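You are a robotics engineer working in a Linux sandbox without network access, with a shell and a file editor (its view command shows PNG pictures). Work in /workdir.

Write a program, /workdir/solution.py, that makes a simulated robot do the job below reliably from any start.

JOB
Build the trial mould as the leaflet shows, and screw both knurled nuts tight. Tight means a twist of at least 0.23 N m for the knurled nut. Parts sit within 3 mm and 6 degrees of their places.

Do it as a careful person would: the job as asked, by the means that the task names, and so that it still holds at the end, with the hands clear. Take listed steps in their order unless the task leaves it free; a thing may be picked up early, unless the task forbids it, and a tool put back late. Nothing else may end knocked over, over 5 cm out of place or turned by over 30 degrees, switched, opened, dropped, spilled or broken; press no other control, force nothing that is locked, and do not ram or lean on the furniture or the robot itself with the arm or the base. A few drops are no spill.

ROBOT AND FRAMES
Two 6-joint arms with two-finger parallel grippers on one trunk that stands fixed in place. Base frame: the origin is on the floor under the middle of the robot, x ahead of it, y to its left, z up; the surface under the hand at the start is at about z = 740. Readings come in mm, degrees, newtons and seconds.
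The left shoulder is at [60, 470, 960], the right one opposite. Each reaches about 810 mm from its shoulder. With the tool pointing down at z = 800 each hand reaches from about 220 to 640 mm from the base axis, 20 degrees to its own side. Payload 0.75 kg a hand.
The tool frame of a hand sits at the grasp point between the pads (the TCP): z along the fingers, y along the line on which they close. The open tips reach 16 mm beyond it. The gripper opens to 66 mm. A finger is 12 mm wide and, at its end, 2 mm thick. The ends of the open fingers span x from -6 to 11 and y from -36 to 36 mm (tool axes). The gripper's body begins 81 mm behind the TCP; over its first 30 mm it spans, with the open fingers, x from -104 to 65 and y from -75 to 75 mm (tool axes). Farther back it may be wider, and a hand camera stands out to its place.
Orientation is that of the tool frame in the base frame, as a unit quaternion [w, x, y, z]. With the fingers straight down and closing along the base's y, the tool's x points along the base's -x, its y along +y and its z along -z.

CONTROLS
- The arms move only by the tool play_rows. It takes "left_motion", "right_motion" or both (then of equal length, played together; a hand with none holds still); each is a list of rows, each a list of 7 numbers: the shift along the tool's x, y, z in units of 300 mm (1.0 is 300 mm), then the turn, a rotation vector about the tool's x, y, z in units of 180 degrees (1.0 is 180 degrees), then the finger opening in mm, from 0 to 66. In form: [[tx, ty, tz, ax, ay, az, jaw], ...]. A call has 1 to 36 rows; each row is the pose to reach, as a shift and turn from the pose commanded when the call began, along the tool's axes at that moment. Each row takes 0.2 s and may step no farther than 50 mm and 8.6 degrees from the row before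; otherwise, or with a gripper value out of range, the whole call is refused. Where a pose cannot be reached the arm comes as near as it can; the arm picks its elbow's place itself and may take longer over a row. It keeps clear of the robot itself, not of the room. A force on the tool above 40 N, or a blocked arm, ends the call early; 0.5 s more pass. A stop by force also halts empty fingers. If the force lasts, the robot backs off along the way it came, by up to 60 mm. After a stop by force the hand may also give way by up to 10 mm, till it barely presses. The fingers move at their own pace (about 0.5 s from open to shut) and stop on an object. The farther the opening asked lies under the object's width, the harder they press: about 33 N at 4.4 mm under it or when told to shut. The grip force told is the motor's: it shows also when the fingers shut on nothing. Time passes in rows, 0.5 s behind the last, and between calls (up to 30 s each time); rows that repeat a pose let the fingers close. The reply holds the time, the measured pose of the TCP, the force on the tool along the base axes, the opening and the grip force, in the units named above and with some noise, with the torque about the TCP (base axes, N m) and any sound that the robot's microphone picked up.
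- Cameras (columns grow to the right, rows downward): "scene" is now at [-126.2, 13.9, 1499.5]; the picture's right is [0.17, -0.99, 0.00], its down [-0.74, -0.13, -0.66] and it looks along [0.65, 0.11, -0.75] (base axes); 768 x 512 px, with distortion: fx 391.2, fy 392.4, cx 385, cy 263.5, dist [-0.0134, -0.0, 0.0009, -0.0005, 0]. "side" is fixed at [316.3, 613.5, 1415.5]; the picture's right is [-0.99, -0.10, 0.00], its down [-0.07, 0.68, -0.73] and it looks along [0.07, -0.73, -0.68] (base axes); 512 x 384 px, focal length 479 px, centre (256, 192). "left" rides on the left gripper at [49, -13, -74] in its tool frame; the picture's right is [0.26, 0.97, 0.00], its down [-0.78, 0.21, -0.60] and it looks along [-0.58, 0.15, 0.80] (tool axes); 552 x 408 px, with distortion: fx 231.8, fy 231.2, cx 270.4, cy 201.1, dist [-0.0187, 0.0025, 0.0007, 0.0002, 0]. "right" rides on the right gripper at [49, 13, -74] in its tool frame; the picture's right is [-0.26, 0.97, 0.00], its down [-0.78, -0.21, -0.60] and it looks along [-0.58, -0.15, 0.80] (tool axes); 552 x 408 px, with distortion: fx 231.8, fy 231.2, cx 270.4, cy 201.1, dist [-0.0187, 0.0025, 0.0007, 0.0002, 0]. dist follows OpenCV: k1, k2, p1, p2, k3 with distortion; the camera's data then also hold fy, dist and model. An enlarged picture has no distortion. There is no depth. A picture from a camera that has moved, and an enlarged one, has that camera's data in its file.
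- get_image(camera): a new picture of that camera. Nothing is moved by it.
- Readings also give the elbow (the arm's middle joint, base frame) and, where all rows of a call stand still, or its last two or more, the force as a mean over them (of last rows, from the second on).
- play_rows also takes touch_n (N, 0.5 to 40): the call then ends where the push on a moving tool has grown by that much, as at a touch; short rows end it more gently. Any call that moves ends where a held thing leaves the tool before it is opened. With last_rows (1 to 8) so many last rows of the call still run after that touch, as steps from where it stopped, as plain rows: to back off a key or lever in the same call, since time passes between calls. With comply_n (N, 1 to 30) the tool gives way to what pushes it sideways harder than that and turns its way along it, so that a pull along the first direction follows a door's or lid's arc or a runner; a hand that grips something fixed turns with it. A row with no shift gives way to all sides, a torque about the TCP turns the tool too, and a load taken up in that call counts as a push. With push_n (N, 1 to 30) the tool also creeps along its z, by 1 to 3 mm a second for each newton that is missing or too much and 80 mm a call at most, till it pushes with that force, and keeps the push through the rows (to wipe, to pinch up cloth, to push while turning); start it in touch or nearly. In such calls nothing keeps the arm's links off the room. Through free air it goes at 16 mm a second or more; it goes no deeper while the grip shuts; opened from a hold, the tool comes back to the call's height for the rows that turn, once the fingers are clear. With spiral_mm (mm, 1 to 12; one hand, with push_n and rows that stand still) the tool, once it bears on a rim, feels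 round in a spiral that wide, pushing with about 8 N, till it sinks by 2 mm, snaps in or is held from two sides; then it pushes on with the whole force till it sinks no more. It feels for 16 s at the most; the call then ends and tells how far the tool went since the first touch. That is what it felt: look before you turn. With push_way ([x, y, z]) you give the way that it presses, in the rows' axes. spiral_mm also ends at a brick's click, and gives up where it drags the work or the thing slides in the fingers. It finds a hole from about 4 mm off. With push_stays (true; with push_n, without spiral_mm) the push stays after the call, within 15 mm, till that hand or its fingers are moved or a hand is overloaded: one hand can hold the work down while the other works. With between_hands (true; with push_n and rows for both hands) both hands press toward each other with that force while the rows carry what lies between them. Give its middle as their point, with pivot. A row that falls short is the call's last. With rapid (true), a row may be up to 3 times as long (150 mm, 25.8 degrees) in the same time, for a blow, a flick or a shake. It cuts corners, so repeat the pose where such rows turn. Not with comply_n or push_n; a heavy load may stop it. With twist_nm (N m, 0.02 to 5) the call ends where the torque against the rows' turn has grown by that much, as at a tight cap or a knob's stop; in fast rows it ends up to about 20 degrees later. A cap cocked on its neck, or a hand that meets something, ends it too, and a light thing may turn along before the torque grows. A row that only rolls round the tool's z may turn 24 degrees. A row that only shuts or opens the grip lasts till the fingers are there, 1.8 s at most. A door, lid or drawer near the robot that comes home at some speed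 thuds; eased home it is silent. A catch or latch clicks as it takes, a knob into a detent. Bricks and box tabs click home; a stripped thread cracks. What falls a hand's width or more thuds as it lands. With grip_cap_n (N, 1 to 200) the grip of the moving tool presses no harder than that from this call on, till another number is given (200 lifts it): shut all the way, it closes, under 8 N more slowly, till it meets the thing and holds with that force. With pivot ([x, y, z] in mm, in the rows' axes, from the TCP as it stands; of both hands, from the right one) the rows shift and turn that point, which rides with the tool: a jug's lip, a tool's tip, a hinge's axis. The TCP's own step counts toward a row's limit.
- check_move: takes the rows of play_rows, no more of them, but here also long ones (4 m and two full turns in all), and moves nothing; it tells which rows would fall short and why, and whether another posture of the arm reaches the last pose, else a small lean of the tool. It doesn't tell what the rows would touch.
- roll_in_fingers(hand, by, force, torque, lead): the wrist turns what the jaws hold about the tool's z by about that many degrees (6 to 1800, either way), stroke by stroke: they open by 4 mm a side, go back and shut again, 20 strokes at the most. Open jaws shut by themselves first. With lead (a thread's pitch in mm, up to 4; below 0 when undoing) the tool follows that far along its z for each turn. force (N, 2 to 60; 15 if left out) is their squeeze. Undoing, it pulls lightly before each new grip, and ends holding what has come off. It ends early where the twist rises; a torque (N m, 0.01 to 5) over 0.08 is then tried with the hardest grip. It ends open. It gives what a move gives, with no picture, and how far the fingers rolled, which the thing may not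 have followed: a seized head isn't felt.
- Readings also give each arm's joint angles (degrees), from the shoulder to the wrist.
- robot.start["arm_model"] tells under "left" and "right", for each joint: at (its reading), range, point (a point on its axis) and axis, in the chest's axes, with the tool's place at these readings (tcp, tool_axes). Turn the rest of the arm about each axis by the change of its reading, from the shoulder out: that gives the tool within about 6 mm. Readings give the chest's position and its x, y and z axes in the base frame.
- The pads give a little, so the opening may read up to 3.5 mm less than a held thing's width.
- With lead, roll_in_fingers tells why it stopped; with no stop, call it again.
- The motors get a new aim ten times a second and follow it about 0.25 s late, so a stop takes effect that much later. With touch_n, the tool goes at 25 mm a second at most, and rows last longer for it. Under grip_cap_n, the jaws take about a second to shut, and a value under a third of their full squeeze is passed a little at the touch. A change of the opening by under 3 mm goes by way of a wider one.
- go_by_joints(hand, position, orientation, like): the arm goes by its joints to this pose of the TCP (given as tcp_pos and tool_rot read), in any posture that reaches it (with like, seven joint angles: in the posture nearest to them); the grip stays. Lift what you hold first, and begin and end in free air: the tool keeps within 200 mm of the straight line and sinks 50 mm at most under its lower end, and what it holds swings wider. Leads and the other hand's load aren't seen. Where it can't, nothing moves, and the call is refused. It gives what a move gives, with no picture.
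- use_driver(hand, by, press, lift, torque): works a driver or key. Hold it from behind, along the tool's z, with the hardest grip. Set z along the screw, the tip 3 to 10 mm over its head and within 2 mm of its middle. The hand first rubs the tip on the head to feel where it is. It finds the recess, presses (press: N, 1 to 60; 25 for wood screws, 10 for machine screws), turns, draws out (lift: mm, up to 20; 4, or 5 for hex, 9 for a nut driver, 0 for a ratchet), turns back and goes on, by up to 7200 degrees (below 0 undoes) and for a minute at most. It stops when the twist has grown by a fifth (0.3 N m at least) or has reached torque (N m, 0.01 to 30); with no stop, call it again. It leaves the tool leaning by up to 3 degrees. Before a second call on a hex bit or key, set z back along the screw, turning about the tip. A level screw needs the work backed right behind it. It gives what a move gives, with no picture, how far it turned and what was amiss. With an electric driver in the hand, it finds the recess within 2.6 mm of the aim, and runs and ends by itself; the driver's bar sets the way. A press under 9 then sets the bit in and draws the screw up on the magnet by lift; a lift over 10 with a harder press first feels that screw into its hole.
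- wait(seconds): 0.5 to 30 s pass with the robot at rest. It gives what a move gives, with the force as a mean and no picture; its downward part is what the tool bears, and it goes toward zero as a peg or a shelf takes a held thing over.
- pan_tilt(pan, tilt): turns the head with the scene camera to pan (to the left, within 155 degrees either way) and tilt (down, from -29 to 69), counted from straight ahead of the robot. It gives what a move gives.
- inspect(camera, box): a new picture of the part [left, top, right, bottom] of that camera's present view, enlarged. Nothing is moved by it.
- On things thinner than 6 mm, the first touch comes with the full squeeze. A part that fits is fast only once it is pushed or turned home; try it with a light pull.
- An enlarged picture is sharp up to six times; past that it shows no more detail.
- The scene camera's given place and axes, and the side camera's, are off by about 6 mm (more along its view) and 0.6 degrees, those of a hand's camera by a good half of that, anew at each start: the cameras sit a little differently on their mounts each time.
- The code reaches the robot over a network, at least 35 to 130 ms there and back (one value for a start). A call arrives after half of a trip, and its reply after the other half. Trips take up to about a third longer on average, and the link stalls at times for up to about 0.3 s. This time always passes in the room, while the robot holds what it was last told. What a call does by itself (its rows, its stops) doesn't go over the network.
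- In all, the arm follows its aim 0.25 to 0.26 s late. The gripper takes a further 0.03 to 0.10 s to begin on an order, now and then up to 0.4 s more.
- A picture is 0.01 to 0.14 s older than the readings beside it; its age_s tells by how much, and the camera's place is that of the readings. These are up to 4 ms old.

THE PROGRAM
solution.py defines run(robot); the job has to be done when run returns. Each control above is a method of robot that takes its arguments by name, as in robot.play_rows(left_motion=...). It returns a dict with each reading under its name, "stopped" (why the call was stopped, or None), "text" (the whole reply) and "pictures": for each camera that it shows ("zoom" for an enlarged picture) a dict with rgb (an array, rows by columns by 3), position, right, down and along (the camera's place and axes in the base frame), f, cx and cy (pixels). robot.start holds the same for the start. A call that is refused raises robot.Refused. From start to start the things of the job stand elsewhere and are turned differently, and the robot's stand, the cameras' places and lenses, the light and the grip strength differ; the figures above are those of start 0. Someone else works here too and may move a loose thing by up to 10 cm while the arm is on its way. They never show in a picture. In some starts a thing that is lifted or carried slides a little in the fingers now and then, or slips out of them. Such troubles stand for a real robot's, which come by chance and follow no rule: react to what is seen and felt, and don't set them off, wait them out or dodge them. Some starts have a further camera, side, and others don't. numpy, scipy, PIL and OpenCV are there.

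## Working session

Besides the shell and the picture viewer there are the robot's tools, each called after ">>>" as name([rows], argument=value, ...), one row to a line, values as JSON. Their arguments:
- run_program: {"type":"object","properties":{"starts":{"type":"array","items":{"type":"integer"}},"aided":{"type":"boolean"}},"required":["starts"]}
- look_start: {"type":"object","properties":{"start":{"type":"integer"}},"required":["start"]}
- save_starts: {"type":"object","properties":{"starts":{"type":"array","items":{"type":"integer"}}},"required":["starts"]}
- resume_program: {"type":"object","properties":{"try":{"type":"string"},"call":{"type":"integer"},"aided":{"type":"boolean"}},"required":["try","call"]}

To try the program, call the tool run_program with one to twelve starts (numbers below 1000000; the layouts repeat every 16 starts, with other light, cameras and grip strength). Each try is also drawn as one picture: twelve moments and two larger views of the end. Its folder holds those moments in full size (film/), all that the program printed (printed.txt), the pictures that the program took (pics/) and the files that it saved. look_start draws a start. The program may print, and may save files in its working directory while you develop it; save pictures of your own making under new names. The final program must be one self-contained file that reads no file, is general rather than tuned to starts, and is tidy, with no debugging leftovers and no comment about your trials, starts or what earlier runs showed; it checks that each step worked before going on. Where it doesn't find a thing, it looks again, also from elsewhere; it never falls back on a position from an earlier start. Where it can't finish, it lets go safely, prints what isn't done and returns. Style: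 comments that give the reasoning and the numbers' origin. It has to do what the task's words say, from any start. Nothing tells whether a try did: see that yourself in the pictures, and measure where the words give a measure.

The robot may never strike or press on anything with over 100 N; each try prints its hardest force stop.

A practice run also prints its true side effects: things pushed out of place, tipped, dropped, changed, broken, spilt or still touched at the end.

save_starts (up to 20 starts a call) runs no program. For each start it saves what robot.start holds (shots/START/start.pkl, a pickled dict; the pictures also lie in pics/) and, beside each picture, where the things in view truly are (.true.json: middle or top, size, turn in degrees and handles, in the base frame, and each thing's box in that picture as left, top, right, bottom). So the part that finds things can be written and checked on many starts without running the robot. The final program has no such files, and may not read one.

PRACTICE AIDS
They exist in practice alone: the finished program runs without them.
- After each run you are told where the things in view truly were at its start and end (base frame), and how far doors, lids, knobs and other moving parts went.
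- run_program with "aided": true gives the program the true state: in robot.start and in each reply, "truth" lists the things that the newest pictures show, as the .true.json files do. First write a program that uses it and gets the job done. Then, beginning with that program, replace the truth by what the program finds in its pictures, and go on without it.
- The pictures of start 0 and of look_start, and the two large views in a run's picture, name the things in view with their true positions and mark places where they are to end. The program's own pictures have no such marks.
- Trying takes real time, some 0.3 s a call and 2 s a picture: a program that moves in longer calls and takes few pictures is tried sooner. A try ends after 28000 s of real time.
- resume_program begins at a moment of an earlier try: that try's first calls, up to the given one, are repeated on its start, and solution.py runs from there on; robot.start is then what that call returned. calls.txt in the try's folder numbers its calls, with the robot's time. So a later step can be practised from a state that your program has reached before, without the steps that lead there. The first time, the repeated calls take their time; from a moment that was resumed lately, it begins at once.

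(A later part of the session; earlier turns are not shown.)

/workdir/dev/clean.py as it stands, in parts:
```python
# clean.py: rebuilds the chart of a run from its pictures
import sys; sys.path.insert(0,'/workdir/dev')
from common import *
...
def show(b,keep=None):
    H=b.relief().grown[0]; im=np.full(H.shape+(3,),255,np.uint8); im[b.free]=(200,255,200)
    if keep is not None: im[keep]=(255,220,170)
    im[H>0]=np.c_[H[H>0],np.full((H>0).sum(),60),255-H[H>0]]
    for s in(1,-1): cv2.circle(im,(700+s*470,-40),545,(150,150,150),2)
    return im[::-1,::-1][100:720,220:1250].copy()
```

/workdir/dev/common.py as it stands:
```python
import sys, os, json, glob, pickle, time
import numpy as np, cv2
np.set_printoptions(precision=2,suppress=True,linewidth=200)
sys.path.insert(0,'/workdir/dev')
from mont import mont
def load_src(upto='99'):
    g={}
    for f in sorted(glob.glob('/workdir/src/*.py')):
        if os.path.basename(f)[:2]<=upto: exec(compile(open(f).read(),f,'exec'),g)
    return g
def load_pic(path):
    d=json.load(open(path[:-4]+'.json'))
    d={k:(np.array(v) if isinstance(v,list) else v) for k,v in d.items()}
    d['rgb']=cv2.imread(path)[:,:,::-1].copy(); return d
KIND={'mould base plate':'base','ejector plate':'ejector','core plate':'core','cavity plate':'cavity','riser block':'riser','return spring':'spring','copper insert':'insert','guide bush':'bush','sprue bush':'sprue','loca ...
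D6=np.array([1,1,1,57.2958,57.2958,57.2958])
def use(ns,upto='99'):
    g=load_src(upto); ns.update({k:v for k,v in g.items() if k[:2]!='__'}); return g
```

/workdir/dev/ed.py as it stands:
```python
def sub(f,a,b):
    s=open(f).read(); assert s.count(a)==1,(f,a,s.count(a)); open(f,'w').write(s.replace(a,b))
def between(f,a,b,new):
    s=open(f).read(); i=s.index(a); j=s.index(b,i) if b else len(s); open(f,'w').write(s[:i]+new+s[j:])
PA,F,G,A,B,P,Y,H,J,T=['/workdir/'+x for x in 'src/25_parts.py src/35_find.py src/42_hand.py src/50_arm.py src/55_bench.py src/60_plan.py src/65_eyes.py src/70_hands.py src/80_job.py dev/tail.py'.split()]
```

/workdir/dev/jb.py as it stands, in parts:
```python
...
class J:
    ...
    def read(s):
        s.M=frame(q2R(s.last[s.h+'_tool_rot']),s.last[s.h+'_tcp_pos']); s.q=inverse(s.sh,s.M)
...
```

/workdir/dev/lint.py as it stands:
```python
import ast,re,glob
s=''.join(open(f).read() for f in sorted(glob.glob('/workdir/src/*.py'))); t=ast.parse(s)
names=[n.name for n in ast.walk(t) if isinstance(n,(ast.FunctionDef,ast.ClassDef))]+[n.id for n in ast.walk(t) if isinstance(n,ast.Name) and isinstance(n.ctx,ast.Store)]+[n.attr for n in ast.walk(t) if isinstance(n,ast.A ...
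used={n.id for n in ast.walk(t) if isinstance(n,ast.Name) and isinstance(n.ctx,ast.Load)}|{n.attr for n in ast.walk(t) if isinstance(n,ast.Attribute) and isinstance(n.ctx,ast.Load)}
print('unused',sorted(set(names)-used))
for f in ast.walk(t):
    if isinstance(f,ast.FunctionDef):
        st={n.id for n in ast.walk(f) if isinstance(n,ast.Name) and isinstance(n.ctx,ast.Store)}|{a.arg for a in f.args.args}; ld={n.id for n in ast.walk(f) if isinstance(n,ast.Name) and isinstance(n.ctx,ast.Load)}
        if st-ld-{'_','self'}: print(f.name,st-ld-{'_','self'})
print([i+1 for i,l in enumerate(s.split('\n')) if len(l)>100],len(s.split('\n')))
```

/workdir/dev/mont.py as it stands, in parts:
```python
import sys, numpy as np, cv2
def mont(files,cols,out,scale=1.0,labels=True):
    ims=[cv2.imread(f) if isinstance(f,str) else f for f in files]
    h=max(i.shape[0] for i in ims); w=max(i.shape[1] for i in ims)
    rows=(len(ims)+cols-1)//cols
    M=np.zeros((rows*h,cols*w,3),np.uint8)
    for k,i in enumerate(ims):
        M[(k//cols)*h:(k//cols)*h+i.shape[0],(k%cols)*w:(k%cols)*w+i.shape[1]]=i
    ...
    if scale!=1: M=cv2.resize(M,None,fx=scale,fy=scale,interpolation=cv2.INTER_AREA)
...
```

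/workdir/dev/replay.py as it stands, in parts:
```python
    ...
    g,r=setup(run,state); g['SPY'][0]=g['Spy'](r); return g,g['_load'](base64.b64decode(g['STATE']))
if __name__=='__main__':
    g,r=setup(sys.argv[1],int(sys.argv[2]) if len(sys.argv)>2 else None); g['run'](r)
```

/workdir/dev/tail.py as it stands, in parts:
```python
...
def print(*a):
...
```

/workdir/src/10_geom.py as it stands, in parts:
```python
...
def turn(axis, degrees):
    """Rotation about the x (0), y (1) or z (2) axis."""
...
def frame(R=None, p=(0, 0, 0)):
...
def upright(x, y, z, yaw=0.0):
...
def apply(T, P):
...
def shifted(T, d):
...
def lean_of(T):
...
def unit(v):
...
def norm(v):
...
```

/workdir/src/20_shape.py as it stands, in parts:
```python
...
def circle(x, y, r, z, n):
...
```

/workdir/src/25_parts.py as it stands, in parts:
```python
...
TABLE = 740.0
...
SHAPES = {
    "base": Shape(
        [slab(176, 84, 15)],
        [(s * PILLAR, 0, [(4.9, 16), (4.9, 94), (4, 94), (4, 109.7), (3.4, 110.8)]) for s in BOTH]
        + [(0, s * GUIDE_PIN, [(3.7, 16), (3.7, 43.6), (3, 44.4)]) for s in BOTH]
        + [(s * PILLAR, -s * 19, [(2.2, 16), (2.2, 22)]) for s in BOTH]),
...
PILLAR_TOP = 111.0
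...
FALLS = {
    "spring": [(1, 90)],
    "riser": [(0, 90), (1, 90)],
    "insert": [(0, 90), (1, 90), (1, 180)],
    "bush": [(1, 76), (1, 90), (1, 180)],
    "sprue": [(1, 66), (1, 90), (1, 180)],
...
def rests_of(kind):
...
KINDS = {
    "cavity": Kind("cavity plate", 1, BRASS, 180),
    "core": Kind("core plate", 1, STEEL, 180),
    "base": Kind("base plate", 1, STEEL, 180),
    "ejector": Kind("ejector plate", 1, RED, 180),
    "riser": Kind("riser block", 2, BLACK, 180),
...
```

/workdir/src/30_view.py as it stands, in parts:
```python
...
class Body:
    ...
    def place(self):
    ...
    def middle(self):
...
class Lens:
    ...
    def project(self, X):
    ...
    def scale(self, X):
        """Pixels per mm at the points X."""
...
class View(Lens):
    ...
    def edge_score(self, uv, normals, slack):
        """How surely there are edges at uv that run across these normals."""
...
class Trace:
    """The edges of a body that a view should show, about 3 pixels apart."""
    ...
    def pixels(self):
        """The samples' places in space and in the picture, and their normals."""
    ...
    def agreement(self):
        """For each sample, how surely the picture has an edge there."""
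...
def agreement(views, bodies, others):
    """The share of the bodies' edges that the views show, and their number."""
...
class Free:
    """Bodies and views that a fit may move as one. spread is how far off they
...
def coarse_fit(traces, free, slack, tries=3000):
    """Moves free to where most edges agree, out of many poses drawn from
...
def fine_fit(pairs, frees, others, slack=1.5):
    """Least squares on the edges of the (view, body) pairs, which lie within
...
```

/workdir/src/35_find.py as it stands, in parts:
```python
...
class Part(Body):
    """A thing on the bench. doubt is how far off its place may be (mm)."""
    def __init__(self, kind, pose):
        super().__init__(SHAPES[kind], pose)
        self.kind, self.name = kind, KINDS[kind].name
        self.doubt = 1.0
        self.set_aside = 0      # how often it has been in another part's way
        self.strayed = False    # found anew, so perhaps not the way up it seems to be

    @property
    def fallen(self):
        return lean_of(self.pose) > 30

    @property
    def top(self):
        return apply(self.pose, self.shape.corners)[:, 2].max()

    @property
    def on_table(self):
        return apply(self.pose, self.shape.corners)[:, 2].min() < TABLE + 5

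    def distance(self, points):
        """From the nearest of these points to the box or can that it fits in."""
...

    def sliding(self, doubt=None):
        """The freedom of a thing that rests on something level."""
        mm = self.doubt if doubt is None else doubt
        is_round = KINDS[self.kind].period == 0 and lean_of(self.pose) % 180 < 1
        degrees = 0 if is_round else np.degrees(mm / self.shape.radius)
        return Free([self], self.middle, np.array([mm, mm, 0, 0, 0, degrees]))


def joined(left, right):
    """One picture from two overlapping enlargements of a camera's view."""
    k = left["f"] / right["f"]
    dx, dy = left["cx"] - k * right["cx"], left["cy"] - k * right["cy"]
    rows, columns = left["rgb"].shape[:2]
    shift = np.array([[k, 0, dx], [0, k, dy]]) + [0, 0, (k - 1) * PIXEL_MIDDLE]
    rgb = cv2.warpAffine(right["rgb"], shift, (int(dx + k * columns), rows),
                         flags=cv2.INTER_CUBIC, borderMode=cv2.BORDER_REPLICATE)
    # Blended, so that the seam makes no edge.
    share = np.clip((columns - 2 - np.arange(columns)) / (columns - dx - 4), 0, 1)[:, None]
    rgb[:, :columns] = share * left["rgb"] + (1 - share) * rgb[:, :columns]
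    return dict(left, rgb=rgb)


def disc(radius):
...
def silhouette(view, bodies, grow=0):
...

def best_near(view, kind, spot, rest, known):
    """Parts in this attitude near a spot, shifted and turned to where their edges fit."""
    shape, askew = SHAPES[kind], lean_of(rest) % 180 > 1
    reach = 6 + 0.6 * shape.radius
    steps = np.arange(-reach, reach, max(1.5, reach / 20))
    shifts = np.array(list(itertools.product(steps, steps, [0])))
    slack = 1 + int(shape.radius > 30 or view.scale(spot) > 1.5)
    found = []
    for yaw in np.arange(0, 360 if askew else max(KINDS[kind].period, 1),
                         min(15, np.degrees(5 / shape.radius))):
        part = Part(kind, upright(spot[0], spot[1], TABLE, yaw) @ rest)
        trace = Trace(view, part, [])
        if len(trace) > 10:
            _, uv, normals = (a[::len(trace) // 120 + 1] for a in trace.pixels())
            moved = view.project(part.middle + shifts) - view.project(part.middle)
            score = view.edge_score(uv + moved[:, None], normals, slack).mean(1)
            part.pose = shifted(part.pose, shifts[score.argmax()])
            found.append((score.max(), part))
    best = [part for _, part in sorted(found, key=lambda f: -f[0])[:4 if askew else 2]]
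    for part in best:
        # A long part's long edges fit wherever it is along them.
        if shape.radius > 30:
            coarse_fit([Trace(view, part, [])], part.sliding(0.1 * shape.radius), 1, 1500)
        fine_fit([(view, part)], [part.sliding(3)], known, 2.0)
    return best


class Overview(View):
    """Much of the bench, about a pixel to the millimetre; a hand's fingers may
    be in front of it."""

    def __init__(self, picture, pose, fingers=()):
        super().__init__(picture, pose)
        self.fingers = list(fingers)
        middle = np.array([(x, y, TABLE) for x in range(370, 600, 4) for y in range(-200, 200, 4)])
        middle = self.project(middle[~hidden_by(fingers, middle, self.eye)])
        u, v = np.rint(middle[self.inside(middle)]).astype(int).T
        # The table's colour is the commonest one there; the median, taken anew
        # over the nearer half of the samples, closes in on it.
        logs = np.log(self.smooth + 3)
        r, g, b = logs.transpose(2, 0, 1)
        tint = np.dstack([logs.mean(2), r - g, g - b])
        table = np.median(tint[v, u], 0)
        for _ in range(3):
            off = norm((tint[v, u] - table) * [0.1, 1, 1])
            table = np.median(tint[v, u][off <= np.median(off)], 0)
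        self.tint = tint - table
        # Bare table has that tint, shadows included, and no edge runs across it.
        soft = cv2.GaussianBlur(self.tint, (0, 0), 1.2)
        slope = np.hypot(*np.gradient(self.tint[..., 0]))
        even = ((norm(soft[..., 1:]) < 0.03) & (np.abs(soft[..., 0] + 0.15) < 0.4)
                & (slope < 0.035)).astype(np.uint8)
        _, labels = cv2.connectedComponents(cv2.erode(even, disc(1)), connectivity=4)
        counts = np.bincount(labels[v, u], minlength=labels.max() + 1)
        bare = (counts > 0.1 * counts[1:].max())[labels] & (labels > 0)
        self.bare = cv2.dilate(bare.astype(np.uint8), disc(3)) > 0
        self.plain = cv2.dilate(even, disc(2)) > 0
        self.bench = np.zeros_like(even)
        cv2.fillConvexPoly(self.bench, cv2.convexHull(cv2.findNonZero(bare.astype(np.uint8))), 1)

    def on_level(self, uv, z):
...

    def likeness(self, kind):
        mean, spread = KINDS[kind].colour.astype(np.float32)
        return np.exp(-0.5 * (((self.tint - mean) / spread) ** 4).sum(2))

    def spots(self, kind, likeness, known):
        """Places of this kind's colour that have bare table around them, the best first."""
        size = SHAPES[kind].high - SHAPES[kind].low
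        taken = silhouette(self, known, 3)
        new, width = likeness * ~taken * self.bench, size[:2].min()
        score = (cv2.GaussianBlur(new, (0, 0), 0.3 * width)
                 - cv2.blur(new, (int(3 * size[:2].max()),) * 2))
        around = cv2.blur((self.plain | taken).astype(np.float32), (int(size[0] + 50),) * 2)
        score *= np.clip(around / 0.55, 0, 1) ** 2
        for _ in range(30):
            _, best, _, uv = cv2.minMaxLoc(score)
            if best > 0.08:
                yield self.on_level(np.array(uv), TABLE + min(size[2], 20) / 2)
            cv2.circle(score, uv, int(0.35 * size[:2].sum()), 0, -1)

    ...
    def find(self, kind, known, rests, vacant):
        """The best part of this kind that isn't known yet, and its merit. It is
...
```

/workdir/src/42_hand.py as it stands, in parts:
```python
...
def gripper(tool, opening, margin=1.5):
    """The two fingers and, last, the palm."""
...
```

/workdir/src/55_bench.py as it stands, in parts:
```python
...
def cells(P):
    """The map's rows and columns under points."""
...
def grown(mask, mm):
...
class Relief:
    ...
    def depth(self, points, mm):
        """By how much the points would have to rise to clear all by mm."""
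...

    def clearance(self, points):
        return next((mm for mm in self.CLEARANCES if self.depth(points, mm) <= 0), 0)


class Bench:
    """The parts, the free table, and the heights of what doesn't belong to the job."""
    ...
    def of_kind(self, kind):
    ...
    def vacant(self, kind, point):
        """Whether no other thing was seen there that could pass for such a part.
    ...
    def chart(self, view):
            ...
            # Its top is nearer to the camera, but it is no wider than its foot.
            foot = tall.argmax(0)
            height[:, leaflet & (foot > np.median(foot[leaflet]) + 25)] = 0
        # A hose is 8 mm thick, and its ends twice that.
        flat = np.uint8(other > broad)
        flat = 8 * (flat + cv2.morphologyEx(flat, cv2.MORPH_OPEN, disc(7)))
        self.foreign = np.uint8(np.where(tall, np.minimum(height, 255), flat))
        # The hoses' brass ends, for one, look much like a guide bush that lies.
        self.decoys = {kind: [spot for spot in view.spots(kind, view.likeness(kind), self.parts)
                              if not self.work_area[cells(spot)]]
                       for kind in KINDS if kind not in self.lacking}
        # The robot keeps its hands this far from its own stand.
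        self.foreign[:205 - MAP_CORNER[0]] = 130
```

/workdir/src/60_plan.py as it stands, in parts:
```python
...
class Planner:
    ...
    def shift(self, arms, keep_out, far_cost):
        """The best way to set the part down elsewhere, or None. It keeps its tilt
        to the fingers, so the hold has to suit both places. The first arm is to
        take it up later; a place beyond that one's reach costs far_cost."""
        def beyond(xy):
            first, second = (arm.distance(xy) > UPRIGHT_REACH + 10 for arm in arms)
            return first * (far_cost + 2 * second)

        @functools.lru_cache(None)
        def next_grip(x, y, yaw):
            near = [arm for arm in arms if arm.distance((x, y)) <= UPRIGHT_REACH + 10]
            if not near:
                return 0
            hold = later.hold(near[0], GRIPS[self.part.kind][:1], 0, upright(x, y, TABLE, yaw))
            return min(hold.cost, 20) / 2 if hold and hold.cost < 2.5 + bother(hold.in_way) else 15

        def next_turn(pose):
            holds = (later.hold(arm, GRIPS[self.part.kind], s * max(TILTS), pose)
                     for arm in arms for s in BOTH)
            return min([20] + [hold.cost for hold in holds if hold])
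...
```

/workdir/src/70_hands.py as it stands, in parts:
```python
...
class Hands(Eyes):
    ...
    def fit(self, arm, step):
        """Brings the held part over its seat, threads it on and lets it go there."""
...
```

View /tmp/sheet.png

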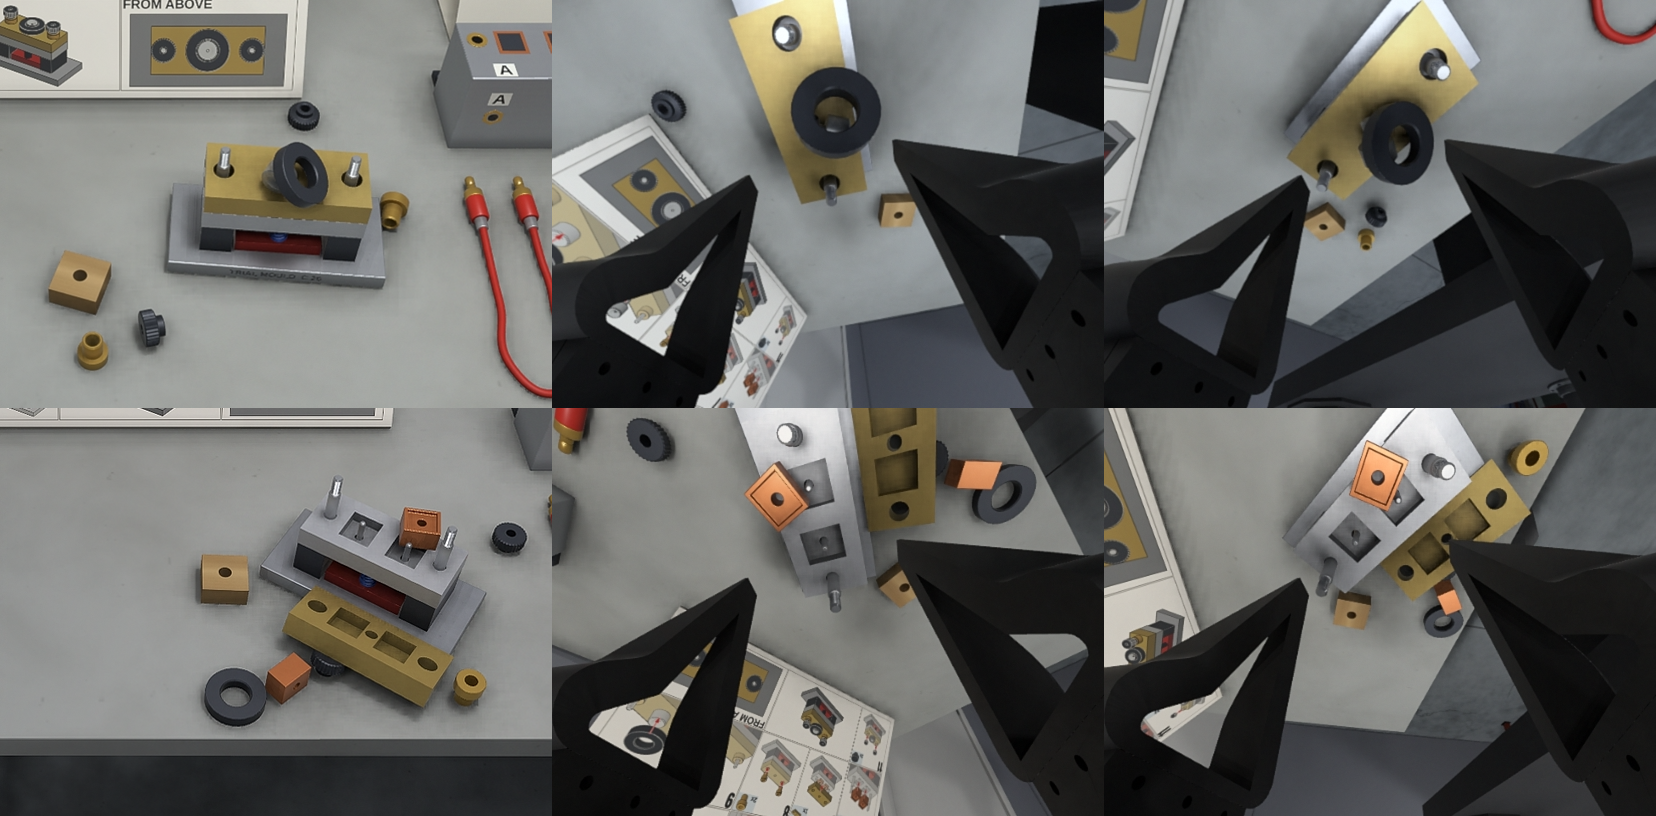

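```bash
cd /workdir; cat > dev/t_askew.py <<'E'
import sys; sys.path.insert(0,'/workdir/dev')
from common import *
g=use(globals())
exec(open('/workdir/dev/askew_try.py').read()) if os.path.exists('/workdir/dev/askew_try.py') else None
import clean
def draw(view,bodies,others,at,k=3,r=45):
    im=cv2.resize(np.ascontiguousarray(view.rgb[:,:,::-1]),None,fx=k,fy=k,interpolation=cv2.INTER_CUBIC)
    for b in bodies:
        t=Trace(view,b,others)
        if len(t):
            for (u,v),s in zip((t.pixels()[1]+.5)*k-.5,t.agreement()): cv2.circle(im,(int(round(u)),int(round(v))),1,(0,255,0) if s>.5 else (255,0,255),-1)
    im=cv2.copyMakeBorder(im,r*k,r*k,r*k,r*k,0); u,v=(np.clip(view.project(at),0,view.size-1)*k).astype(int)
    return im[v:v+2*r*k,u:u+2*r*k].copy()
def cases():
    for f in sorted(glob.glob('/workdir/runs/*/drops.pkl')):
        run=f.split('/')[-2]; extra=[]
        for i,(kind,views,known,nm,foreign,truth) in enumerate(pickle.load(open(f,'rb'))):
            b=Bench(); b.parts=[Part(k,p) for k,p in known]; b.foreign=foreign
            base=b.of_kind('base')[0]; b.mould=[base]+[p for p in b.parts if p is not base and not p.on_table]
            b.parts+=extra
            ts=[t for t in truth[::-1] if t['name']==KINDS[kind].name and not any(p.kind==kind and norm(p.middle-t['centre'])<12 for p in b.parts)]
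            yield '%s.%d'%(run[:3],i),kind,views,b,ts[0] if ts else None,extra
if __name__=='__main__':
  tiles=[]
  for name,kind,views,b,t,extra in cases():
    if t is None: continue
    want=not sys.argv[1:] or any(name.startswith(a) for a in sys.argv[1:])
    if not want: continue
    got=[]
    for n,(pic,pose,hand) in enumerate(views[:int(os.environ.get('NV',3))]):
        v=Overview(pic,pose,gripper(*hand)[:2] if hand else ())
        t0=time.time()
        m0,p0=v.find(kind,b.parts,rests_of(kind),b.vacant)
        m,p=find_askew(v,kind,b)
        s=lambda m,p:'%.2f lean %3d off %3.0f'%(m,lean_of(p.pose),norm(p.middle-t['centre'])) if p else '-'*21
        print(name,kind.ljust(7),n,'true',t['tilt'],'| flat',s(m0,p0),'| askew',s(m,p),'%.0fs'%(time.time()-t0),flush=True)
        im=draw(v,[p] if p else [],b.parts+v.fingers,np.array(t['centre']),2,45); cv2.putText(im,'%s %d %.2f'%(name,n,m),(2,12),0,.45,(0,255,255)); tiles.append(im)
        if p and norm(p.middle-t['centre'])<8: got.append((m,p))
    if got: extra.append(max(got,key=lambda g:g[0])[1])
  while len(tiles)%9: tiles.append(tiles[0]*0)
  cv2.imwrite('/tmp/sheet.png',np.vstack([np.hstack(tiles[i:i+9]) for i in range(0,len(tiles),9)]))
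E
cat > dev/askew_try.py <<'E'
def lowered(view, part, relief):
    """Brings a part along the line of sight to where it rests on the relief."""
    ray, points = unit(part.middle - view.eye), part.shape.points[::6]
    steps = np.arange(0, 200, 1.0)
    start = shifted(part.pose, ray * (TABLE + 150 - part.middle[2]) / ray[2])
    X = apply(start, points)[None] + steps[:, None, None] * ray / -ray[2]
    k = (X[..., 2] < TABLE + relief[cells(X)]).any(1).argmax()
    return shifted(start, steps[k] * ray / -ray[2])

def alike(view, kind, known):
    mask = np.zeros(view.size[::-1], bool)
    for p in sorted(known, key=lambda p: p.place[2]):
        same = KINDS[p.kind].colour is KINDS[kind].colour
        s = silhouette(view, [p], 3 if same else 0)
        mask[s] = same
    return mask | silhouette(view, view.fingers, 3)

def find_askew(view, kind, bench):
    shape = SHAPES[kind]; size = shape.high - shape.low
    known = bench.parts + view.fingers
    likeness = view.likeness(kind); taken = alike(view, kind, bench.parts)
    relief = cv2.erode(bench.relief().grown[0], disc(2))
    new = likeness * ~taken * view.bench
    score = cv2.GaussianBlur(new, (0, 0), 0.3 * size[:2].min()) - cv2.blur(new, (int(3 * size[:2].max()),) * 2)
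    best = (0, None); tried = 0
    for _ in range(30):
        _, top, _, uv = cv2.minMaxLoc(score)
        cv2.circle(score, uv, int(0.35 * size[:2].sum()), 0, -1)
        if top < 0.08 or tried == 3: break
        spot = view.on_level(np.array(uv), TABLE + 10)
        part = Part(kind, frame(None, spot - shape.middle)); part.pose = lowered(view, part, relief); spot = part.middle
        if not bench.vacant(kind, spot) or not (200 < spot[0] < 720): continue
        tried += 1
        period = KINDS[kind].period
        Rs = list(Rotation.random(1500 if period else 300, random_state=0).as_matrix())
        Rs += [turn(2, yaw) @ rest[:3, :3] for rest in rests_of(kind) for yaw in range(0, 360, 15)]
        reach = 4 + 0.4 * shape.radius
        steps = np.arange(-reach, reach, max(1.5, reach / 10))
        shifts = np.array(list(itertools.product(steps, steps, [0]))) @ view.pose[:3, :3].T
        moved = view.project(spot + shifts) - view.project(spot)
        found = []
        for R in Rs:
            part = Part(kind, frame(R, spot - R @ shape.middle))
            trace = Trace(view, part, view.fingers)
            if len(trace) < 10: continue
            _, uv, normals = (a[::len(trace) // 80 + 1] for a in trace.pixels())
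            s = view.edge_score(uv + moved[:, None], normals, 2).mean(1)
            inner = np.clip(np.rint(0.8 * uv + 0.2 * view.project(spot) + moved[:, None]).astype(int), 0, view.size - 1)
            s = s * np.minimum(1, new[inner[..., 1], inner[..., 0]].mean(1) / 0.6)
            part.pose = shifted(part.pose, shifts[s.argmax()])
            found.append((s.max(), part))
        for _, part in sorted(found, key=lambda f: -f[0])[:30]:
            for mm, deg in ((2, 8), (1, 4)):
                part.pose = lowered(view, part, relief)
                free = Free([part], part.middle, np.array([mm, mm, 1, deg, deg, deg]), view.pose[:3, :3])
                fine_fit([(view, part)], [free], known, mm)
            edges, count = agreement([view], [part], known)
            inside = silhouette(view, [part]); band = silhouette(view, [part], 8) & ~silhouette(view, [part], 2)
            own = inside & ~taken
            if own.sum() < 0.4 * inside.sum() + 1: continue
            colour = min(1, likeness[own].mean() / 0.5)
            apart = 1 - likeness[band & ~taken].sum() / band.sum()
            best = max(best, (edges * colour * apart * min(1, count / (0.5 * len(Trace(view, part, [])) + 1)), part), key=lambda b: b[0])
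        if best[0] > 0.62: break
    return best
E
NV=1 timeout 570 python dev/t_askew.py
```

```text
038.0 ejector 0 true 13 | flat 0.41 lean   0 off  11 | askew 0.81 lean  13 off  15 24s
038.1 spring  0 true 0 | flat 0.92 lean   0 off   9 | askew 0.92 lean   0 off   9 2s
038.2 spring  0 true 0 | flat 0.92 lean   0 off  85 | askew 0.83 lean   1 off   8 2s
038.3 riser   0 true 4 | flat 0.20 lean  90 off 452 | askew 0.67 lean 175 off   8 14s
038.4 riser   0 true 4 | flat 0.19 lean  90 off 451 | askew 0.52 lean   2 off  14 26s
038.5 insert  0 true 0 | flat --------------------- | askew 0.79 lean   0 off   8 5s
038.6 bush    0 true 0 | flat 0.30 lean  76 off 182 | askew 0.54 lean  47 off 237 8s
038.7 nut     0 true 50 | flat 0.31 lean  90 off 243 | askew 0.52 lean  47 off  28 7s
039.0 bush    0 true 90 | flat 0.66 lean  90 off   6 | askew 0.47 lean  18 off 327 5s
039.1 sprue   0 true 0 | flat 0.33 lean  90 off 372 | askew 0.61 lean   3 off   4 7s
039.2 nut     0 true 90 | flat 0.62 lean  90 off   6 | askew 0.68 lean  87 off   6 2s
039.3 ring    0 true 40 | flat 0.18 lean   0 off 261 | askew 0.73 lean  39 off   6 2s
039.4 bush    0 true 90 | flat 0.69 lean 180 off 288 | askew 0.48 lean  46 off 334 6s
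039.5 nut     0 true 180 | flat 0.81 lean   0 off  12 | askew 0.79 lean   1 off  11 2s
040.0 insert  0 true 0 | flat 0.56 lean  90 off  91 | askew 0.73 lean 177 off   3 5s
040.1 insert  0 true 90 | flat 0.76 lean  90 off   4 | askew 0.85 lean  89 off   4 4s
040.2 cavity  0 true 161 | flat 0.46 lean   0 off  18 | askew 0.86 lean  19 off   5 7s
041.0 riser   0 true 90 | flat 0.69 lean  90 off   6 | askew 0.55 lean 103 off  19 13s
041.1 riser   0 true 90 | flat 0.68 lean  90 off 139 | askew 0.66 lean 116 off 159 10s
```

```bash
cd /workdir; python - <<'E'
import sys; sys.path.insert(0,'dev')
from ed import *
sub(F,'''        self.strayed = False    # found anew, so perhaps not the way up it seems to be

    @property
    def fallen(self):
        return lean_of(self.pose) > 30

    @property
    def top(self):
        return apply(self.pose, self.shape.corners)[:, 2].max()

    @property
    def on_table(self):
        return apply(self.pose, self.shape.corners)[:, 2].min() < TABLE + 5
''','''        self.strayed = False    # found anew, so perhaps not the way up it seems to be
        self.askew = False      # it leans or lies on another thing

    @property
    def fallen(self):
        return lean_of(self.pose) > 30

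    @property
    def top(self):
        return apply(self.pose, self.shape.corners)[:, 2].max()

    @property
    def on_table(self):
        return not self.askew and apply(self.pose, self.shape.corners)[:, 2].min() < TABLE + 5
''')
between(F,'    def sliding(self, doubt=None):','def joined(','''    def sliding(self, doubt=None):
        """Its freedom to slide on something level or, if askew, to move every way."""
        mm = self.doubt if doubt is None else doubt
        degrees = np.degrees(mm / self.shape.radius)
        if self.askew:
            return Free([self], self.middle, np.repeat([mm, degrees], 3))
        is_round = KINDS[self.kind].period == 0 and lean_of(self.pose) % 180 < 1
        return Free([self], self.middle, np.array([mm, mm, 0, 0, 0, 0 if is_round else degrees]))


''')
between(F,'def best_near(','class Overview(','''def ranked(view, parts, reach, slack):
    """Shifts each of these parts, by up to reach mm, to where most of its edges
    fit within slack pixels, and returns them with the best first."""
    steps = np.arange(-reach, reach, max(1.5, reach / 20))
    shifts, found = np.array(list(itertools.product(steps, steps, [0]))), []
    for part in parts:
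        trace = Trace(view, part, [])
        if len(trace) > 10:
            _, uv, normals = (a[::len(trace) // 120 + 1] for a in trace.pixels())
            moved = view.project(part.middle + shifts) - view.project(part.middle)
            score = view.edge_score(uv + moved[:, None], normals, slack).mean(1)
            part.pose = shifted(part.pose, shifts[score.argmax()])
            found.append((score.max(), part))
    return [part for _, part in sorted(found, key=lambda f: -f[0])]


def best_near(view, kind, spot, rest, known):
    """Parts at rest on the table near a spot, shifted and turned to where their edges fit."""
    radius, lying = SHAPES[kind].radius, lean_of(rest) % 180 > 1
    yaws = np.arange(0, 360 if lying else max(KINDS[kind].period, 1),
                     min(15, np.degrees(5 / radius)))
    parts = [Part(kind, upright(spot[0], spot[1], TABLE, yaw) @ rest) for yaw in yaws]
    slack = 1 + int(radius > 30 or view.scale(spot) > 1.5)
    best = ranked(view, parts, 6 + 0.6 * radius, slack)[:4 if lying else 2]
    for part in best:
        # A long part's long edges fit wherever it is along them.
        if radius > 30:
            coarse_fit([Trace(view, part, [])], part.sliding(0.1 * radius), 1, 1500)
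        fine_fit([(view, part)], [part.sliding(3)], known, 2.0)
    return best


def best_askew(view, kind, spot, known, relief):
    """The like for parts that lean or lie on other things. Attitudes are tried some
    10 degrees apart; one picture tells little of a depth, so the relief gives that."""
    shape, best = SHAPES[kind], []
    ways = list(Rotation.random(1500 if KINDS[kind].period else 300, random_state=0).as_matrix())
    ways += [turn(2, yaw) @ rest[:3, :3] for rest in rests_of(kind) for yaw in range(0, 360, 15)]
    parts = [Part(kind, frame(R, spot - R @ shape.middle)) for R in ways
             if R[2, 2] > -0.1 or (1, 180) in FALLS.get(kind, [])]
    for part in ranked(view, parts, 4 + 0.4 * shape.radius, 2)[:30]:
        part.askew = True
        for mm in (2.5, 1.2):
            part.pose = shifted(part.pose, relief.landing(
                apply(part.pose, shape.points[::6]), part.middle - view.eye))
            fine_fit([(view, part)], [part.sliding(mm)], known, mm)
        if relief.props(apply(part.pose, shape.points[::6])):
            best.append(part)
    return best


''')
between(F,'    def spots(self, kind, likeness, known):',None,'''    def alike(self, kind, known):
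        """Where known things of this kind's colour show. The higher hide the lower."""
        mask = np.zeros(self.size[::-1], bool)
        for part in sorted(known, key=lambda part: part.place[2]):
            same = KINDS[part.kind].colour is KINDS[kind].colour
            mask[silhouette(self, [part], 3 * same)] = same
        return mask | silhouette(self, self.fingers, 3)

    def spots(self, kind, known, taken):
        """Pixels of this kind's colour, outside the mask taken, that have bare
        table or known things around them; the best first."""
        size = SHAPES[kind].high - SHAPES[kind].low
        new, width = self.likeness(kind) * ~taken * self.bench, size[:2].min()
        score = (cv2.GaussianBlur(new, (0, 0), 0.3 * width)
                 - cv2.blur(new, (int(3 * size[:2].max()),) * 2))
        around = np.float32(self.plain | silhouette(self, known, 3))
        score *= np.clip(cv2.blur(around, (int(size[0] + 50),) * 2) / 0.55, 0, 1) ** 2
        for _ in range(30):
            _, best, _, uv = cv2.minMaxLoc(score)
            if best > 0.08:
                yield np.array(uv)
            cv2.circle(score, uv, int(0.35 * size[:2].sum()), 0, -1)

    def table_spots(self, kind, known):
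        height = min(SHAPES[kind].high[2] - SHAPES[kind].low[2], 20)
        return [self.on_level(uv, TABLE + height / 2)
                for uv in self.spots(kind, known, silhouette(self, known, 3))]

    def merit(self, part, known, taken):
        """From 0 to 1: edges where they should be, its colour inside them, and
        table or other parts around them."""
        edges, _ = agreement([self], [part], known)
        inside, likeness = silhouette(self, [part]), self.likeness(part.kind)
        band = silhouette(self, [part], 12) & ~silhouette(self, [part], 5)
        own = inside & ~taken
        shown = self.inside(self.project(apply(part.pose, part.shape.corners)))
        if own.sum() < 0.4 * inside.sum() + 1 or shown.mean() < 0.8:
            return 0.0
        colour = min(1, likeness[own].mean() / 0.5)
        apart = 1 - likeness[band & ~taken].sum() / band.sum()
        around = (self.plain | silhouette(self, known, 4))[band].mean()
        return edges * colour * apart * min(1, around / 0.6)

    def find(self, kind, known, rests, vacant):
        """The best part of this kind that isn't known yet, and its merit. It is
        looked for in these attitudes, where the function vacant allows."""
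        known, best = known + self.fingers, (0.0, None)
        taken = silhouette(self, known, 4)
        for spot in [spot for spot in self.table_spots(kind, known) if vacant(kind, spot)][:8]:
            for rest in rests:
                for part in best_near(self, kind, spot, rest, known):
                    # In doubt, it is taken to be upright.
                    merit = self.merit(part, known, taken) * (0.9 if part.fallen else 1)
                    best = max(best, (merit, part), key=lambda b: b[0])
            if best[0] > 0.62:
                break
        return best

    def find_askew(self, kind, known, relief, vacant):
        """The like for a part that leans or lies on other things. Free to turn
        every way, a shape fits anything a fifth better, which is taken off."""
        taken, known, best = self.alike(kind, known), known + self.fingers, (0.0, None)
        spots = [self.on_level(uv, TABLE + PILLAR_TOP) for uv in self.spots(kind, known, taken)]
        spots = [spot + relief.landing(spot[None] - (0, 0, 10), spot - self.eye) for spot in spots]
        for spot in [spot for spot in spots if vacant(kind, spot)][:4]:
            for part in best_askew(self, kind, spot, known, relief):
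                merit = self.merit(part, known, taken) * (0.8 if part.fallen else 0.85)
                best = max(best, (merit, part), key=lambda b: b[0])
            if best[0] > 0.55:
                break
        return best
''')
sub(F,'''    def likeness(self, kind):
        mean, spread = KINDS[kind].colour.astype(np.float32)
        return np.exp(-0.5 * (((self.tint - mean) / spread) ** 4).sum(2))
''','''    def likeness(self, kind):
        if kind not in self._likeness:
            mean, spread = KINDS[kind].colour.astype(np.float32)
            self._likeness[kind] = np.exp(-0.5 * (((self.tint - mean) / spread) ** 4).sum(2))
        return self._likeness[kind]
''')
sub(F,"        self.fingers = list(fingers)\n","        self.fingers, self._likeness = list(fingers), {}\n")
sub(B,'''    def clearance(self, points):''','''    def landing(self, points, way):
        """The least shift along a downward way, forth or back, at which the points
        come to rest on something. They may graze its sides by 2 mm."""
        if -2 not in self.grown:
            self.grown[-2] = cv2.erode(self.grown[0], disc(2))
        shifts = np.arange(-80, 160)[:, None] * way / -way[2]
        moved = points + shifts[:, None]
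        free = (moved[..., 2] > TABLE + self.grown[-2][cells(moved)].astype(float)).all(1)
        return min(shifts[:-1][free[:-1] & ~free[1:]], key=norm, default=np.zeros(3))

    def props(self, points):
        """Whether the points come within 5 mm of anything but the table."""
        return self.depth(np.c_[points[:, :2], np.maximum(points[:, 2], TABLE + 1)], 5) > 0

    def clearance(self, points):''')
sub(B,'''[spot for spot in view.spots(kind, view.likeness(kind), self.parts)''','''[spot for spot in view.table_spots(kind, self.parts)''')
E
rm dev/askew_try.py
python - <<'E'
import re
s=open('/workdir/dev/t_askew.py').read()
s=s.replace("m,p=find_askew(v,kind,b)","m,p=v.find_askew(kind,b.parts,b.relief(),b.vacant)")
s=s.replace("b=Bench(); b.parts=","b=Bench(); b.decoys=DEC(run); b.parts=")
s=s.replace("def cases():","""@functools.lru_cache(None)
def DEC(run):
    return clean.job('037_'+run[4:]).bench.decoys
def cases():""")
open('/workdir/dev/t_askew.py','w').write(s)
E
NV=1 timeout 570 python dev/t_askew.py
```

```text
038.0 ejector 0 true 13 | flat 0.41 lean   0 off  11 | askew 0.72 lean  12 off   8 7s
038.1 spring  0 true 0 | flat 0.92 lean   0 off   9 | askew 0.51 lean  31 off   8 3s
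038.2 spring  0 true 0 | flat --------------------- | askew 0.71 lean   1 off   9 1s
038.3 riser   0 true 4 | flat 0.22 lean  90 off 338 | askew 0.60 lean   4 off   9 10s
038.4 riser   0 true 4 | flat 0.11 lean  90 off 414 | askew 0.46 lean   2 off  16 21s
038.5 insert  0 true 0 | flat --------------------- | askew 0.68 lean   0 off   9 4s
038.6 bush    0 true 0 | flat --------------------- | askew 0.73 lean   0 off   8 2s
038.7 nut     0 true 50 | flat 0.17 lean 180 off  36 | askew 0.48 lean  48 off  29 9s
039.0 bush    0 true 90 | flat 0.66 lean  90 off   6 | askew 0.59 lean  93 off   7 3s
039.1 sprue   0 true 0 | flat 0.12 lean  66 off 473 | askew 0.49 lean   0 off   5 8s
039.2 nut     0 true 90 | flat 0.62 lean  90 off   6 | askew 0.43 lean  54 off 101 7s
039.3 ring    0 true 40 | flat 0.14 lean   0 off 173 | askew 0.59 lean  39 off   6 2s
039.4 bush    0 true 180 | flat 0.69 lean 180 off   6 | askew 0.40 lean 121 off  39 7s
039.5 nut     0 true 90 | flat 0.63 lean  90 off   7 | askew 0.43 lean  54 off 109 7s
040.0 insert  0 true 0 | flat 0.56 lean  90 off  91 | askew 0.60 lean   0 off   6 5s
040.1 insert  0 true 90 | flat 0.76 lean  90 off   4 | askew 0.68 lean  89 off   3 4s
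040.2 cavity  0 true 161 | flat 0.46 lean   0 off  18 | askew 0.73 lean  19 off   5 7s
041.0 riser   0 true 90 | flat 0.69 lean  90 off   6 | askew 0.30 lean  54 off 440 11s
041.1 riser   0 true 90 | flat 0.68 lean  90 off 139 | askew 0.69 lean  90 off   6 6s
```

```bash
cd /workdir; python dev/lint.py; grep -n "askew" src/*.py | cut -c1-140
```

```text
unused ['_', '__len__', 'find_askew', 'run']
[] 2429
src/35_find.py:16:        self.askew = False      # it leans or lies on another thing
src/35_find.py:28:        return not self.askew and apply(self.pose, self.shape.corners)[:, 2].min() < TABLE + 5
src/35_find.py:39:        """Its freedom to slide on something level or, if askew, to move every way."""
src/35_find.py:42:        if self.askew:
src/35_find.py:107:def best_askew(view, kind, spot, known, relief):
src/35_find.py:116:        part.askew = True
src/35_find.py:227:    def find_askew(self, kind, known, relief, vacant):
src/35_find.py:234:            for part in best_askew(self, kind, spot, known, relief):
src/60_plan.py:38:    """For a part that lies askew to every grip in reach: about its middle, from
```

View /tmp/sheet.png

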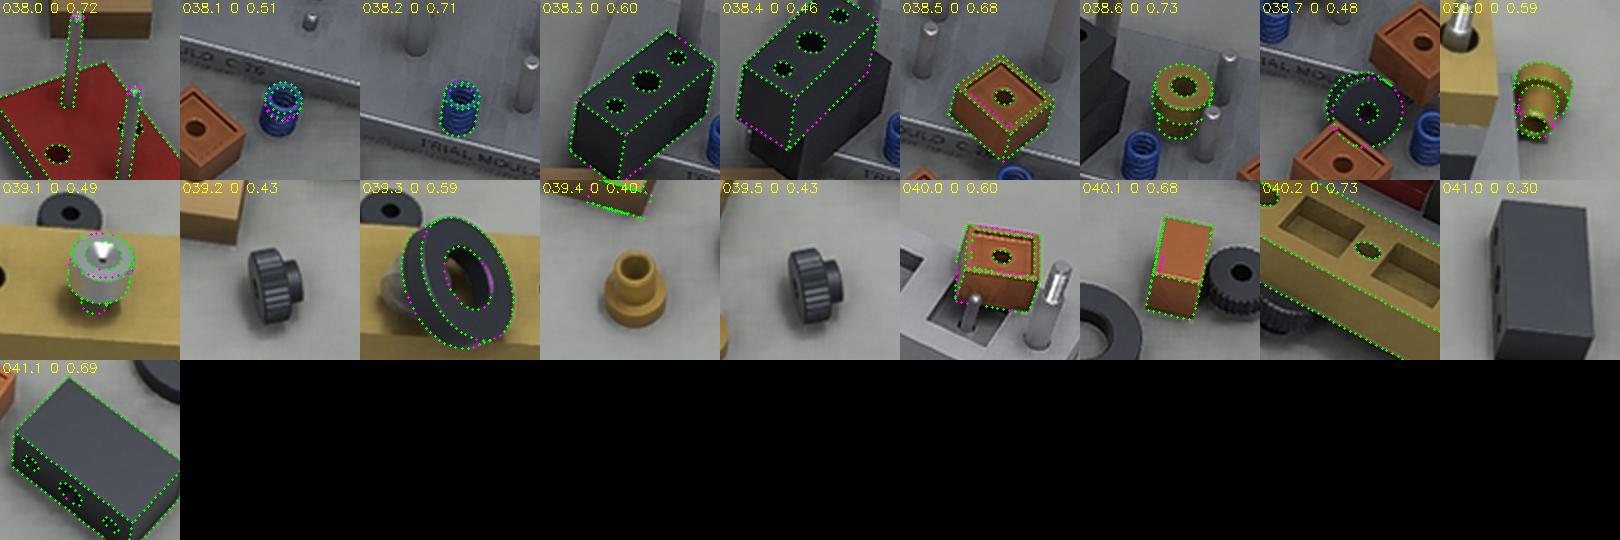

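```bash
cd /workdir; python - <<'E'
import sys; sys.path.insert(0,'dev')
from ed import *
sub(F,'''        mask = np.zeros(self.size[::-1], bool)
        for part in sorted(known, key=lambda part: part.place[2]):
            same = KINDS[part.kind].colour is KINDS[kind].colour
''','''        mask, (mean, spread) = np.zeros(self.size[::-1], bool), KINDS[kind].colour
        for part in sorted(known, key=lambda part: part.place[2]):
            same = (np.abs(KINDS[part.kind].colour[0] - mean) < 1.2 * spread).all()
''')
E
(timeout 560 python dev/t_askew.py 038 > /tmp/a1.txt; cp /tmp/sheet.png /tmp/s1.png) & 
timeout 560 python dev/t_askew.py 039 040 041 > /tmp/a2.txt; wait; cat /tmp/a1.txt /tmp/a2.txt | grep -v ' 0 true' 
```

```text
038.0 ejector 1 true 13 | flat --------------------- | askew --------------------- 0s
038.0 ejector 2 true 13 | flat 0.47 lean   0 off  17 | askew 0.73 lean  11 off   8 5s
038.1 spring  1 true 0 | flat --------------------- | askew --------------------- 0s
038.1 spring  2 true 0 | flat --------------------- | askew --------------------- 0s
038.2 spring  1 true 0 | flat --------------------- | askew --------------------- 0s
038.2 spring  2 true 0 | flat --------------------- | askew 0.61 lean   0 off   8 1s
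038.3 riser   1 true 4 | flat 0.36 lean  90 off 422 | askew 0.52 lean   3 off   9 14s
038.3 riser   2 true 4 | flat 0.03 lean   0 off  86 | askew 0.53 lean   2 off   9 18s
038.4 riser   1 true 4 | flat 0.37 lean  90 off 421 | askew 0.48 lean  57 off  27 14s
038.4 riser   2 true 4 | flat 0.33 lean  90 off  68 | askew 0.42 lean  65 off  42 15s
038.5 insert  1 true 0 | flat --------------------- | askew --------------------- 0s
038.5 insert  2 true 0 | flat --------------------- | askew --------------------- 0s
038.6 bush    1 true 0 | flat --------------------- | askew 0.74 lean   2 off   8 2s
038.6 bush    2 true 0 | flat --------------------- | askew 0.71 lean  15 off   8 2s
038.7 nut     1 true 50 | flat 0.39 lean  50 off 145 | askew 0.24 lean  65 off  76 6s
038.7 nut     2 true 50 | flat 0.45 lean   0 off  12 | askew 0.28 lean 104 off 115 7s
039.0 bush    1 true 90 | flat --------------------- | askew --------------------- 0s
039.0 bush    2 true 90 | flat --------------------- | askew --------------------- 0s
039.1 sprue   1 true 0 | flat 0.44 lean  90 off 466 | askew 0.38 lean   1 off   5 7s
039.1 sprue   2 true 0 | flat 0.06 lean  66 off 110 | askew 0.11 lean  88 off  64 6s
039.2 nut     1 true 90 | flat 0.28 lean  90 off 167 | askew 0.37 lean  70 off 171 8s
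039.2 nut     2 true 90 | flat 0.24 lean  90 off 154 | askew 0.43 lean  87 off 183 7s
039.3 ring    1 true 40 | flat 0.15 lean   0 off 504 | askew 0.64 lean  39 off   5 3s
039.3 ring    2 true 40 | flat 0.04 lean   0 off 116 | askew 0.47 lean  87 off  53 4s
039.4 bush    1 true 180 | flat 0.57 lean  76 off  68 | askew 0.50 lean  45 off  59 7s
039.4 bush    2 true 180 | flat --------------------- | askew --------------------- 0s
039.5 nut     1 true 90 | flat 0.72 lean   0 off 267 | askew 0.11 lean 152 off 358 4s
039.5 nut     2 true 90 | flat 0.34 lean  90 off 164 | askew 0.43 lean  87 off 178 6s
040.0 insert  1 true 0 | flat --------------------- | askew 0.70 lean  99 off  10 4s
040.0 insert  2 true 0 | flat --------------------- | askew 0.76 lean   1 off   4 3s
040.1 insert  1 true 90 | flat 0.65 lean  90 off   3 | askew 0.58 lean  88 off   4 4s
040.1 insert  2 true 90 | flat 0.64 lean  90 off   4 | askew 0.58 lean  88 off   5 4s
040.2 cavity  1 true 161 | flat 0.42 lean   0 off  58 | askew 0.28 lean  16 off  68 22s
040.2 cavity  2 true 161 | flat 0.33 lean   0 off  60 | askew 0.43 lean  70 off  61 6s
041.0 riser   1 true 90 | flat 0.35 lean  90 off 589 | askew 0.37 lean  25 off 543 14s
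041.0 riser   2 true 90 | flat --------------------- | askew 0.19 lean  82 off 196 14s
041.1 riser   1 true 90 | flat 0.74 lean  90 off   6 | askew 0.66 lean  89 off   6 6s
041.1 riser   2 true 90 | flat 0.04 lean   0 off 305 | askew 0.16 lean  71 off 177 18s
```

```bash
cd /workdir; cat > /tmp/q.py <<'E'
import sys; sys.path.insert(0,'/workdir/dev')
from t_askew import *
for name,kind,views,b,t,extra in cases():
    if name in ('038.1','038.2','038.5','039.0','039.4','040.0'):
        for n,(pic,pose,hand) in enumerate(views):
            v=Overview(pic,pose,gripper(*hand)[:2] if hand else ())
            off=b.of_kind('base')[0].middle*0
            u,w=np.clip(v.project(np.array(t['centre'])).astype(int),8,v.size-9)
            L=v.likeness(kind)[w-8:w+9,u-8:u+9]; k=np.unravel_index(cv2.blur(L,(5,5)).argmax(),L.shape)
            print(name,kind,n,(u,w),'like %.2f'%L.mean(),'tint',np.median(v.tint[w-4:w+5,u-4:u+5].reshape(-1,3),0),'bench',v.bench[w,u],'bare %.2f'%v.bare.mean(),'taken',v.alike(kind,b.parts)[w,u])
E
python /tmp/q.py
```

```text
038.1 spring 0 (np.int64(900), np.int64(332)) like 0.41 tint [-0.57 -0.25 -0.49] bench 1 bare 0.40 taken False
038.1 spring 1 (np.int64(315), np.int64(29)) like 0.23 tint [-0.61 -0.01 -0.05] bench 0 bare 0.22 taken False
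038.1 spring 2 (np.int64(337), np.int64(103)) like 0.23 tint [-0.88 -0.02 -0.12] bench 0 bare 0.16 taken False
038.2 spring 0 (np.int64(824), np.int64(273)) like 0.43 tint [-0.51 -0.28 -0.56] bench 1 bare 0.40 taken False
038.2 spring 1 (np.int64(302), np.int64(121)) like 0.28 tint [-0.41 -0.05 -0.16] bench 1 bare 0.22 taken False
038.2 spring 2 (np.int64(266), np.int64(138)) like 0.21 tint [-0.03 -0.01 -0.07] bench 1 bare 0.16 taken False
038.5 insert 0 (np.int64(895), np.int64(290)) like 0.80 tint [-0.46  0.53  0.45] bench 1 bare 0.41 taken False
038.5 insert 1 (np.int64(289), np.int64(56)) like 0.73 tint [0.1  0.46 0.39] bench 0 bare 0.21 taken False
038.5 insert 2 (np.int64(310), np.int64(97)) like 0.72 tint [0.06 0.46 0.38] bench 0 bare 0.14 taken False
039.0 bush 0 (np.int64(964), np.int64(255)) like 0.44 tint [-0.79  0.25  0.68] bench 1 bare 0.47 taken False
039.0 bush 1 (np.int64(179), np.int64(8)) like 0.00 tint [-0.15 -0.   -0.03] bench 1 bare 0.24 taken False
039.0 bush 2 (np.int64(330), np.int64(8)) like 0.01 tint [ 0.53 -0.    0.01] bench 0 bare 0.15 taken True
039.4 bush 0 (np.int64(964), np.int64(255)) like 0.46 tint [-0.8   0.25  0.69] bench 1 bare 0.47 taken False
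039.4 bush 1 (np.int64(183), np.int64(8)) like 0.00 tint [-0.15 -0.   -0.02] bench 1 bare 0.36 taken False
039.4 bush 2 (np.int64(331), np.int64(8)) like 0.01 tint [ 0.53 -0.    0.  ] bench 0 bare 0.15 taken True
040.0 insert 0 (np.int64(991), np.int64(172)) like 0.87 tint [-0.45  0.52  0.45] bench 1 bare 0.32 taken False
040.0 insert 1 (np.int64(234), np.int64(91)) like 0.57 tint [0.08 0.41 0.33] bench 1 bare 0.34 taken False
040.0 insert 2 (np.int64(275), np.int64(74)) like 0.59 tint [-0.64  0.41  0.28] bench 1 bare 0.27 taken False
```

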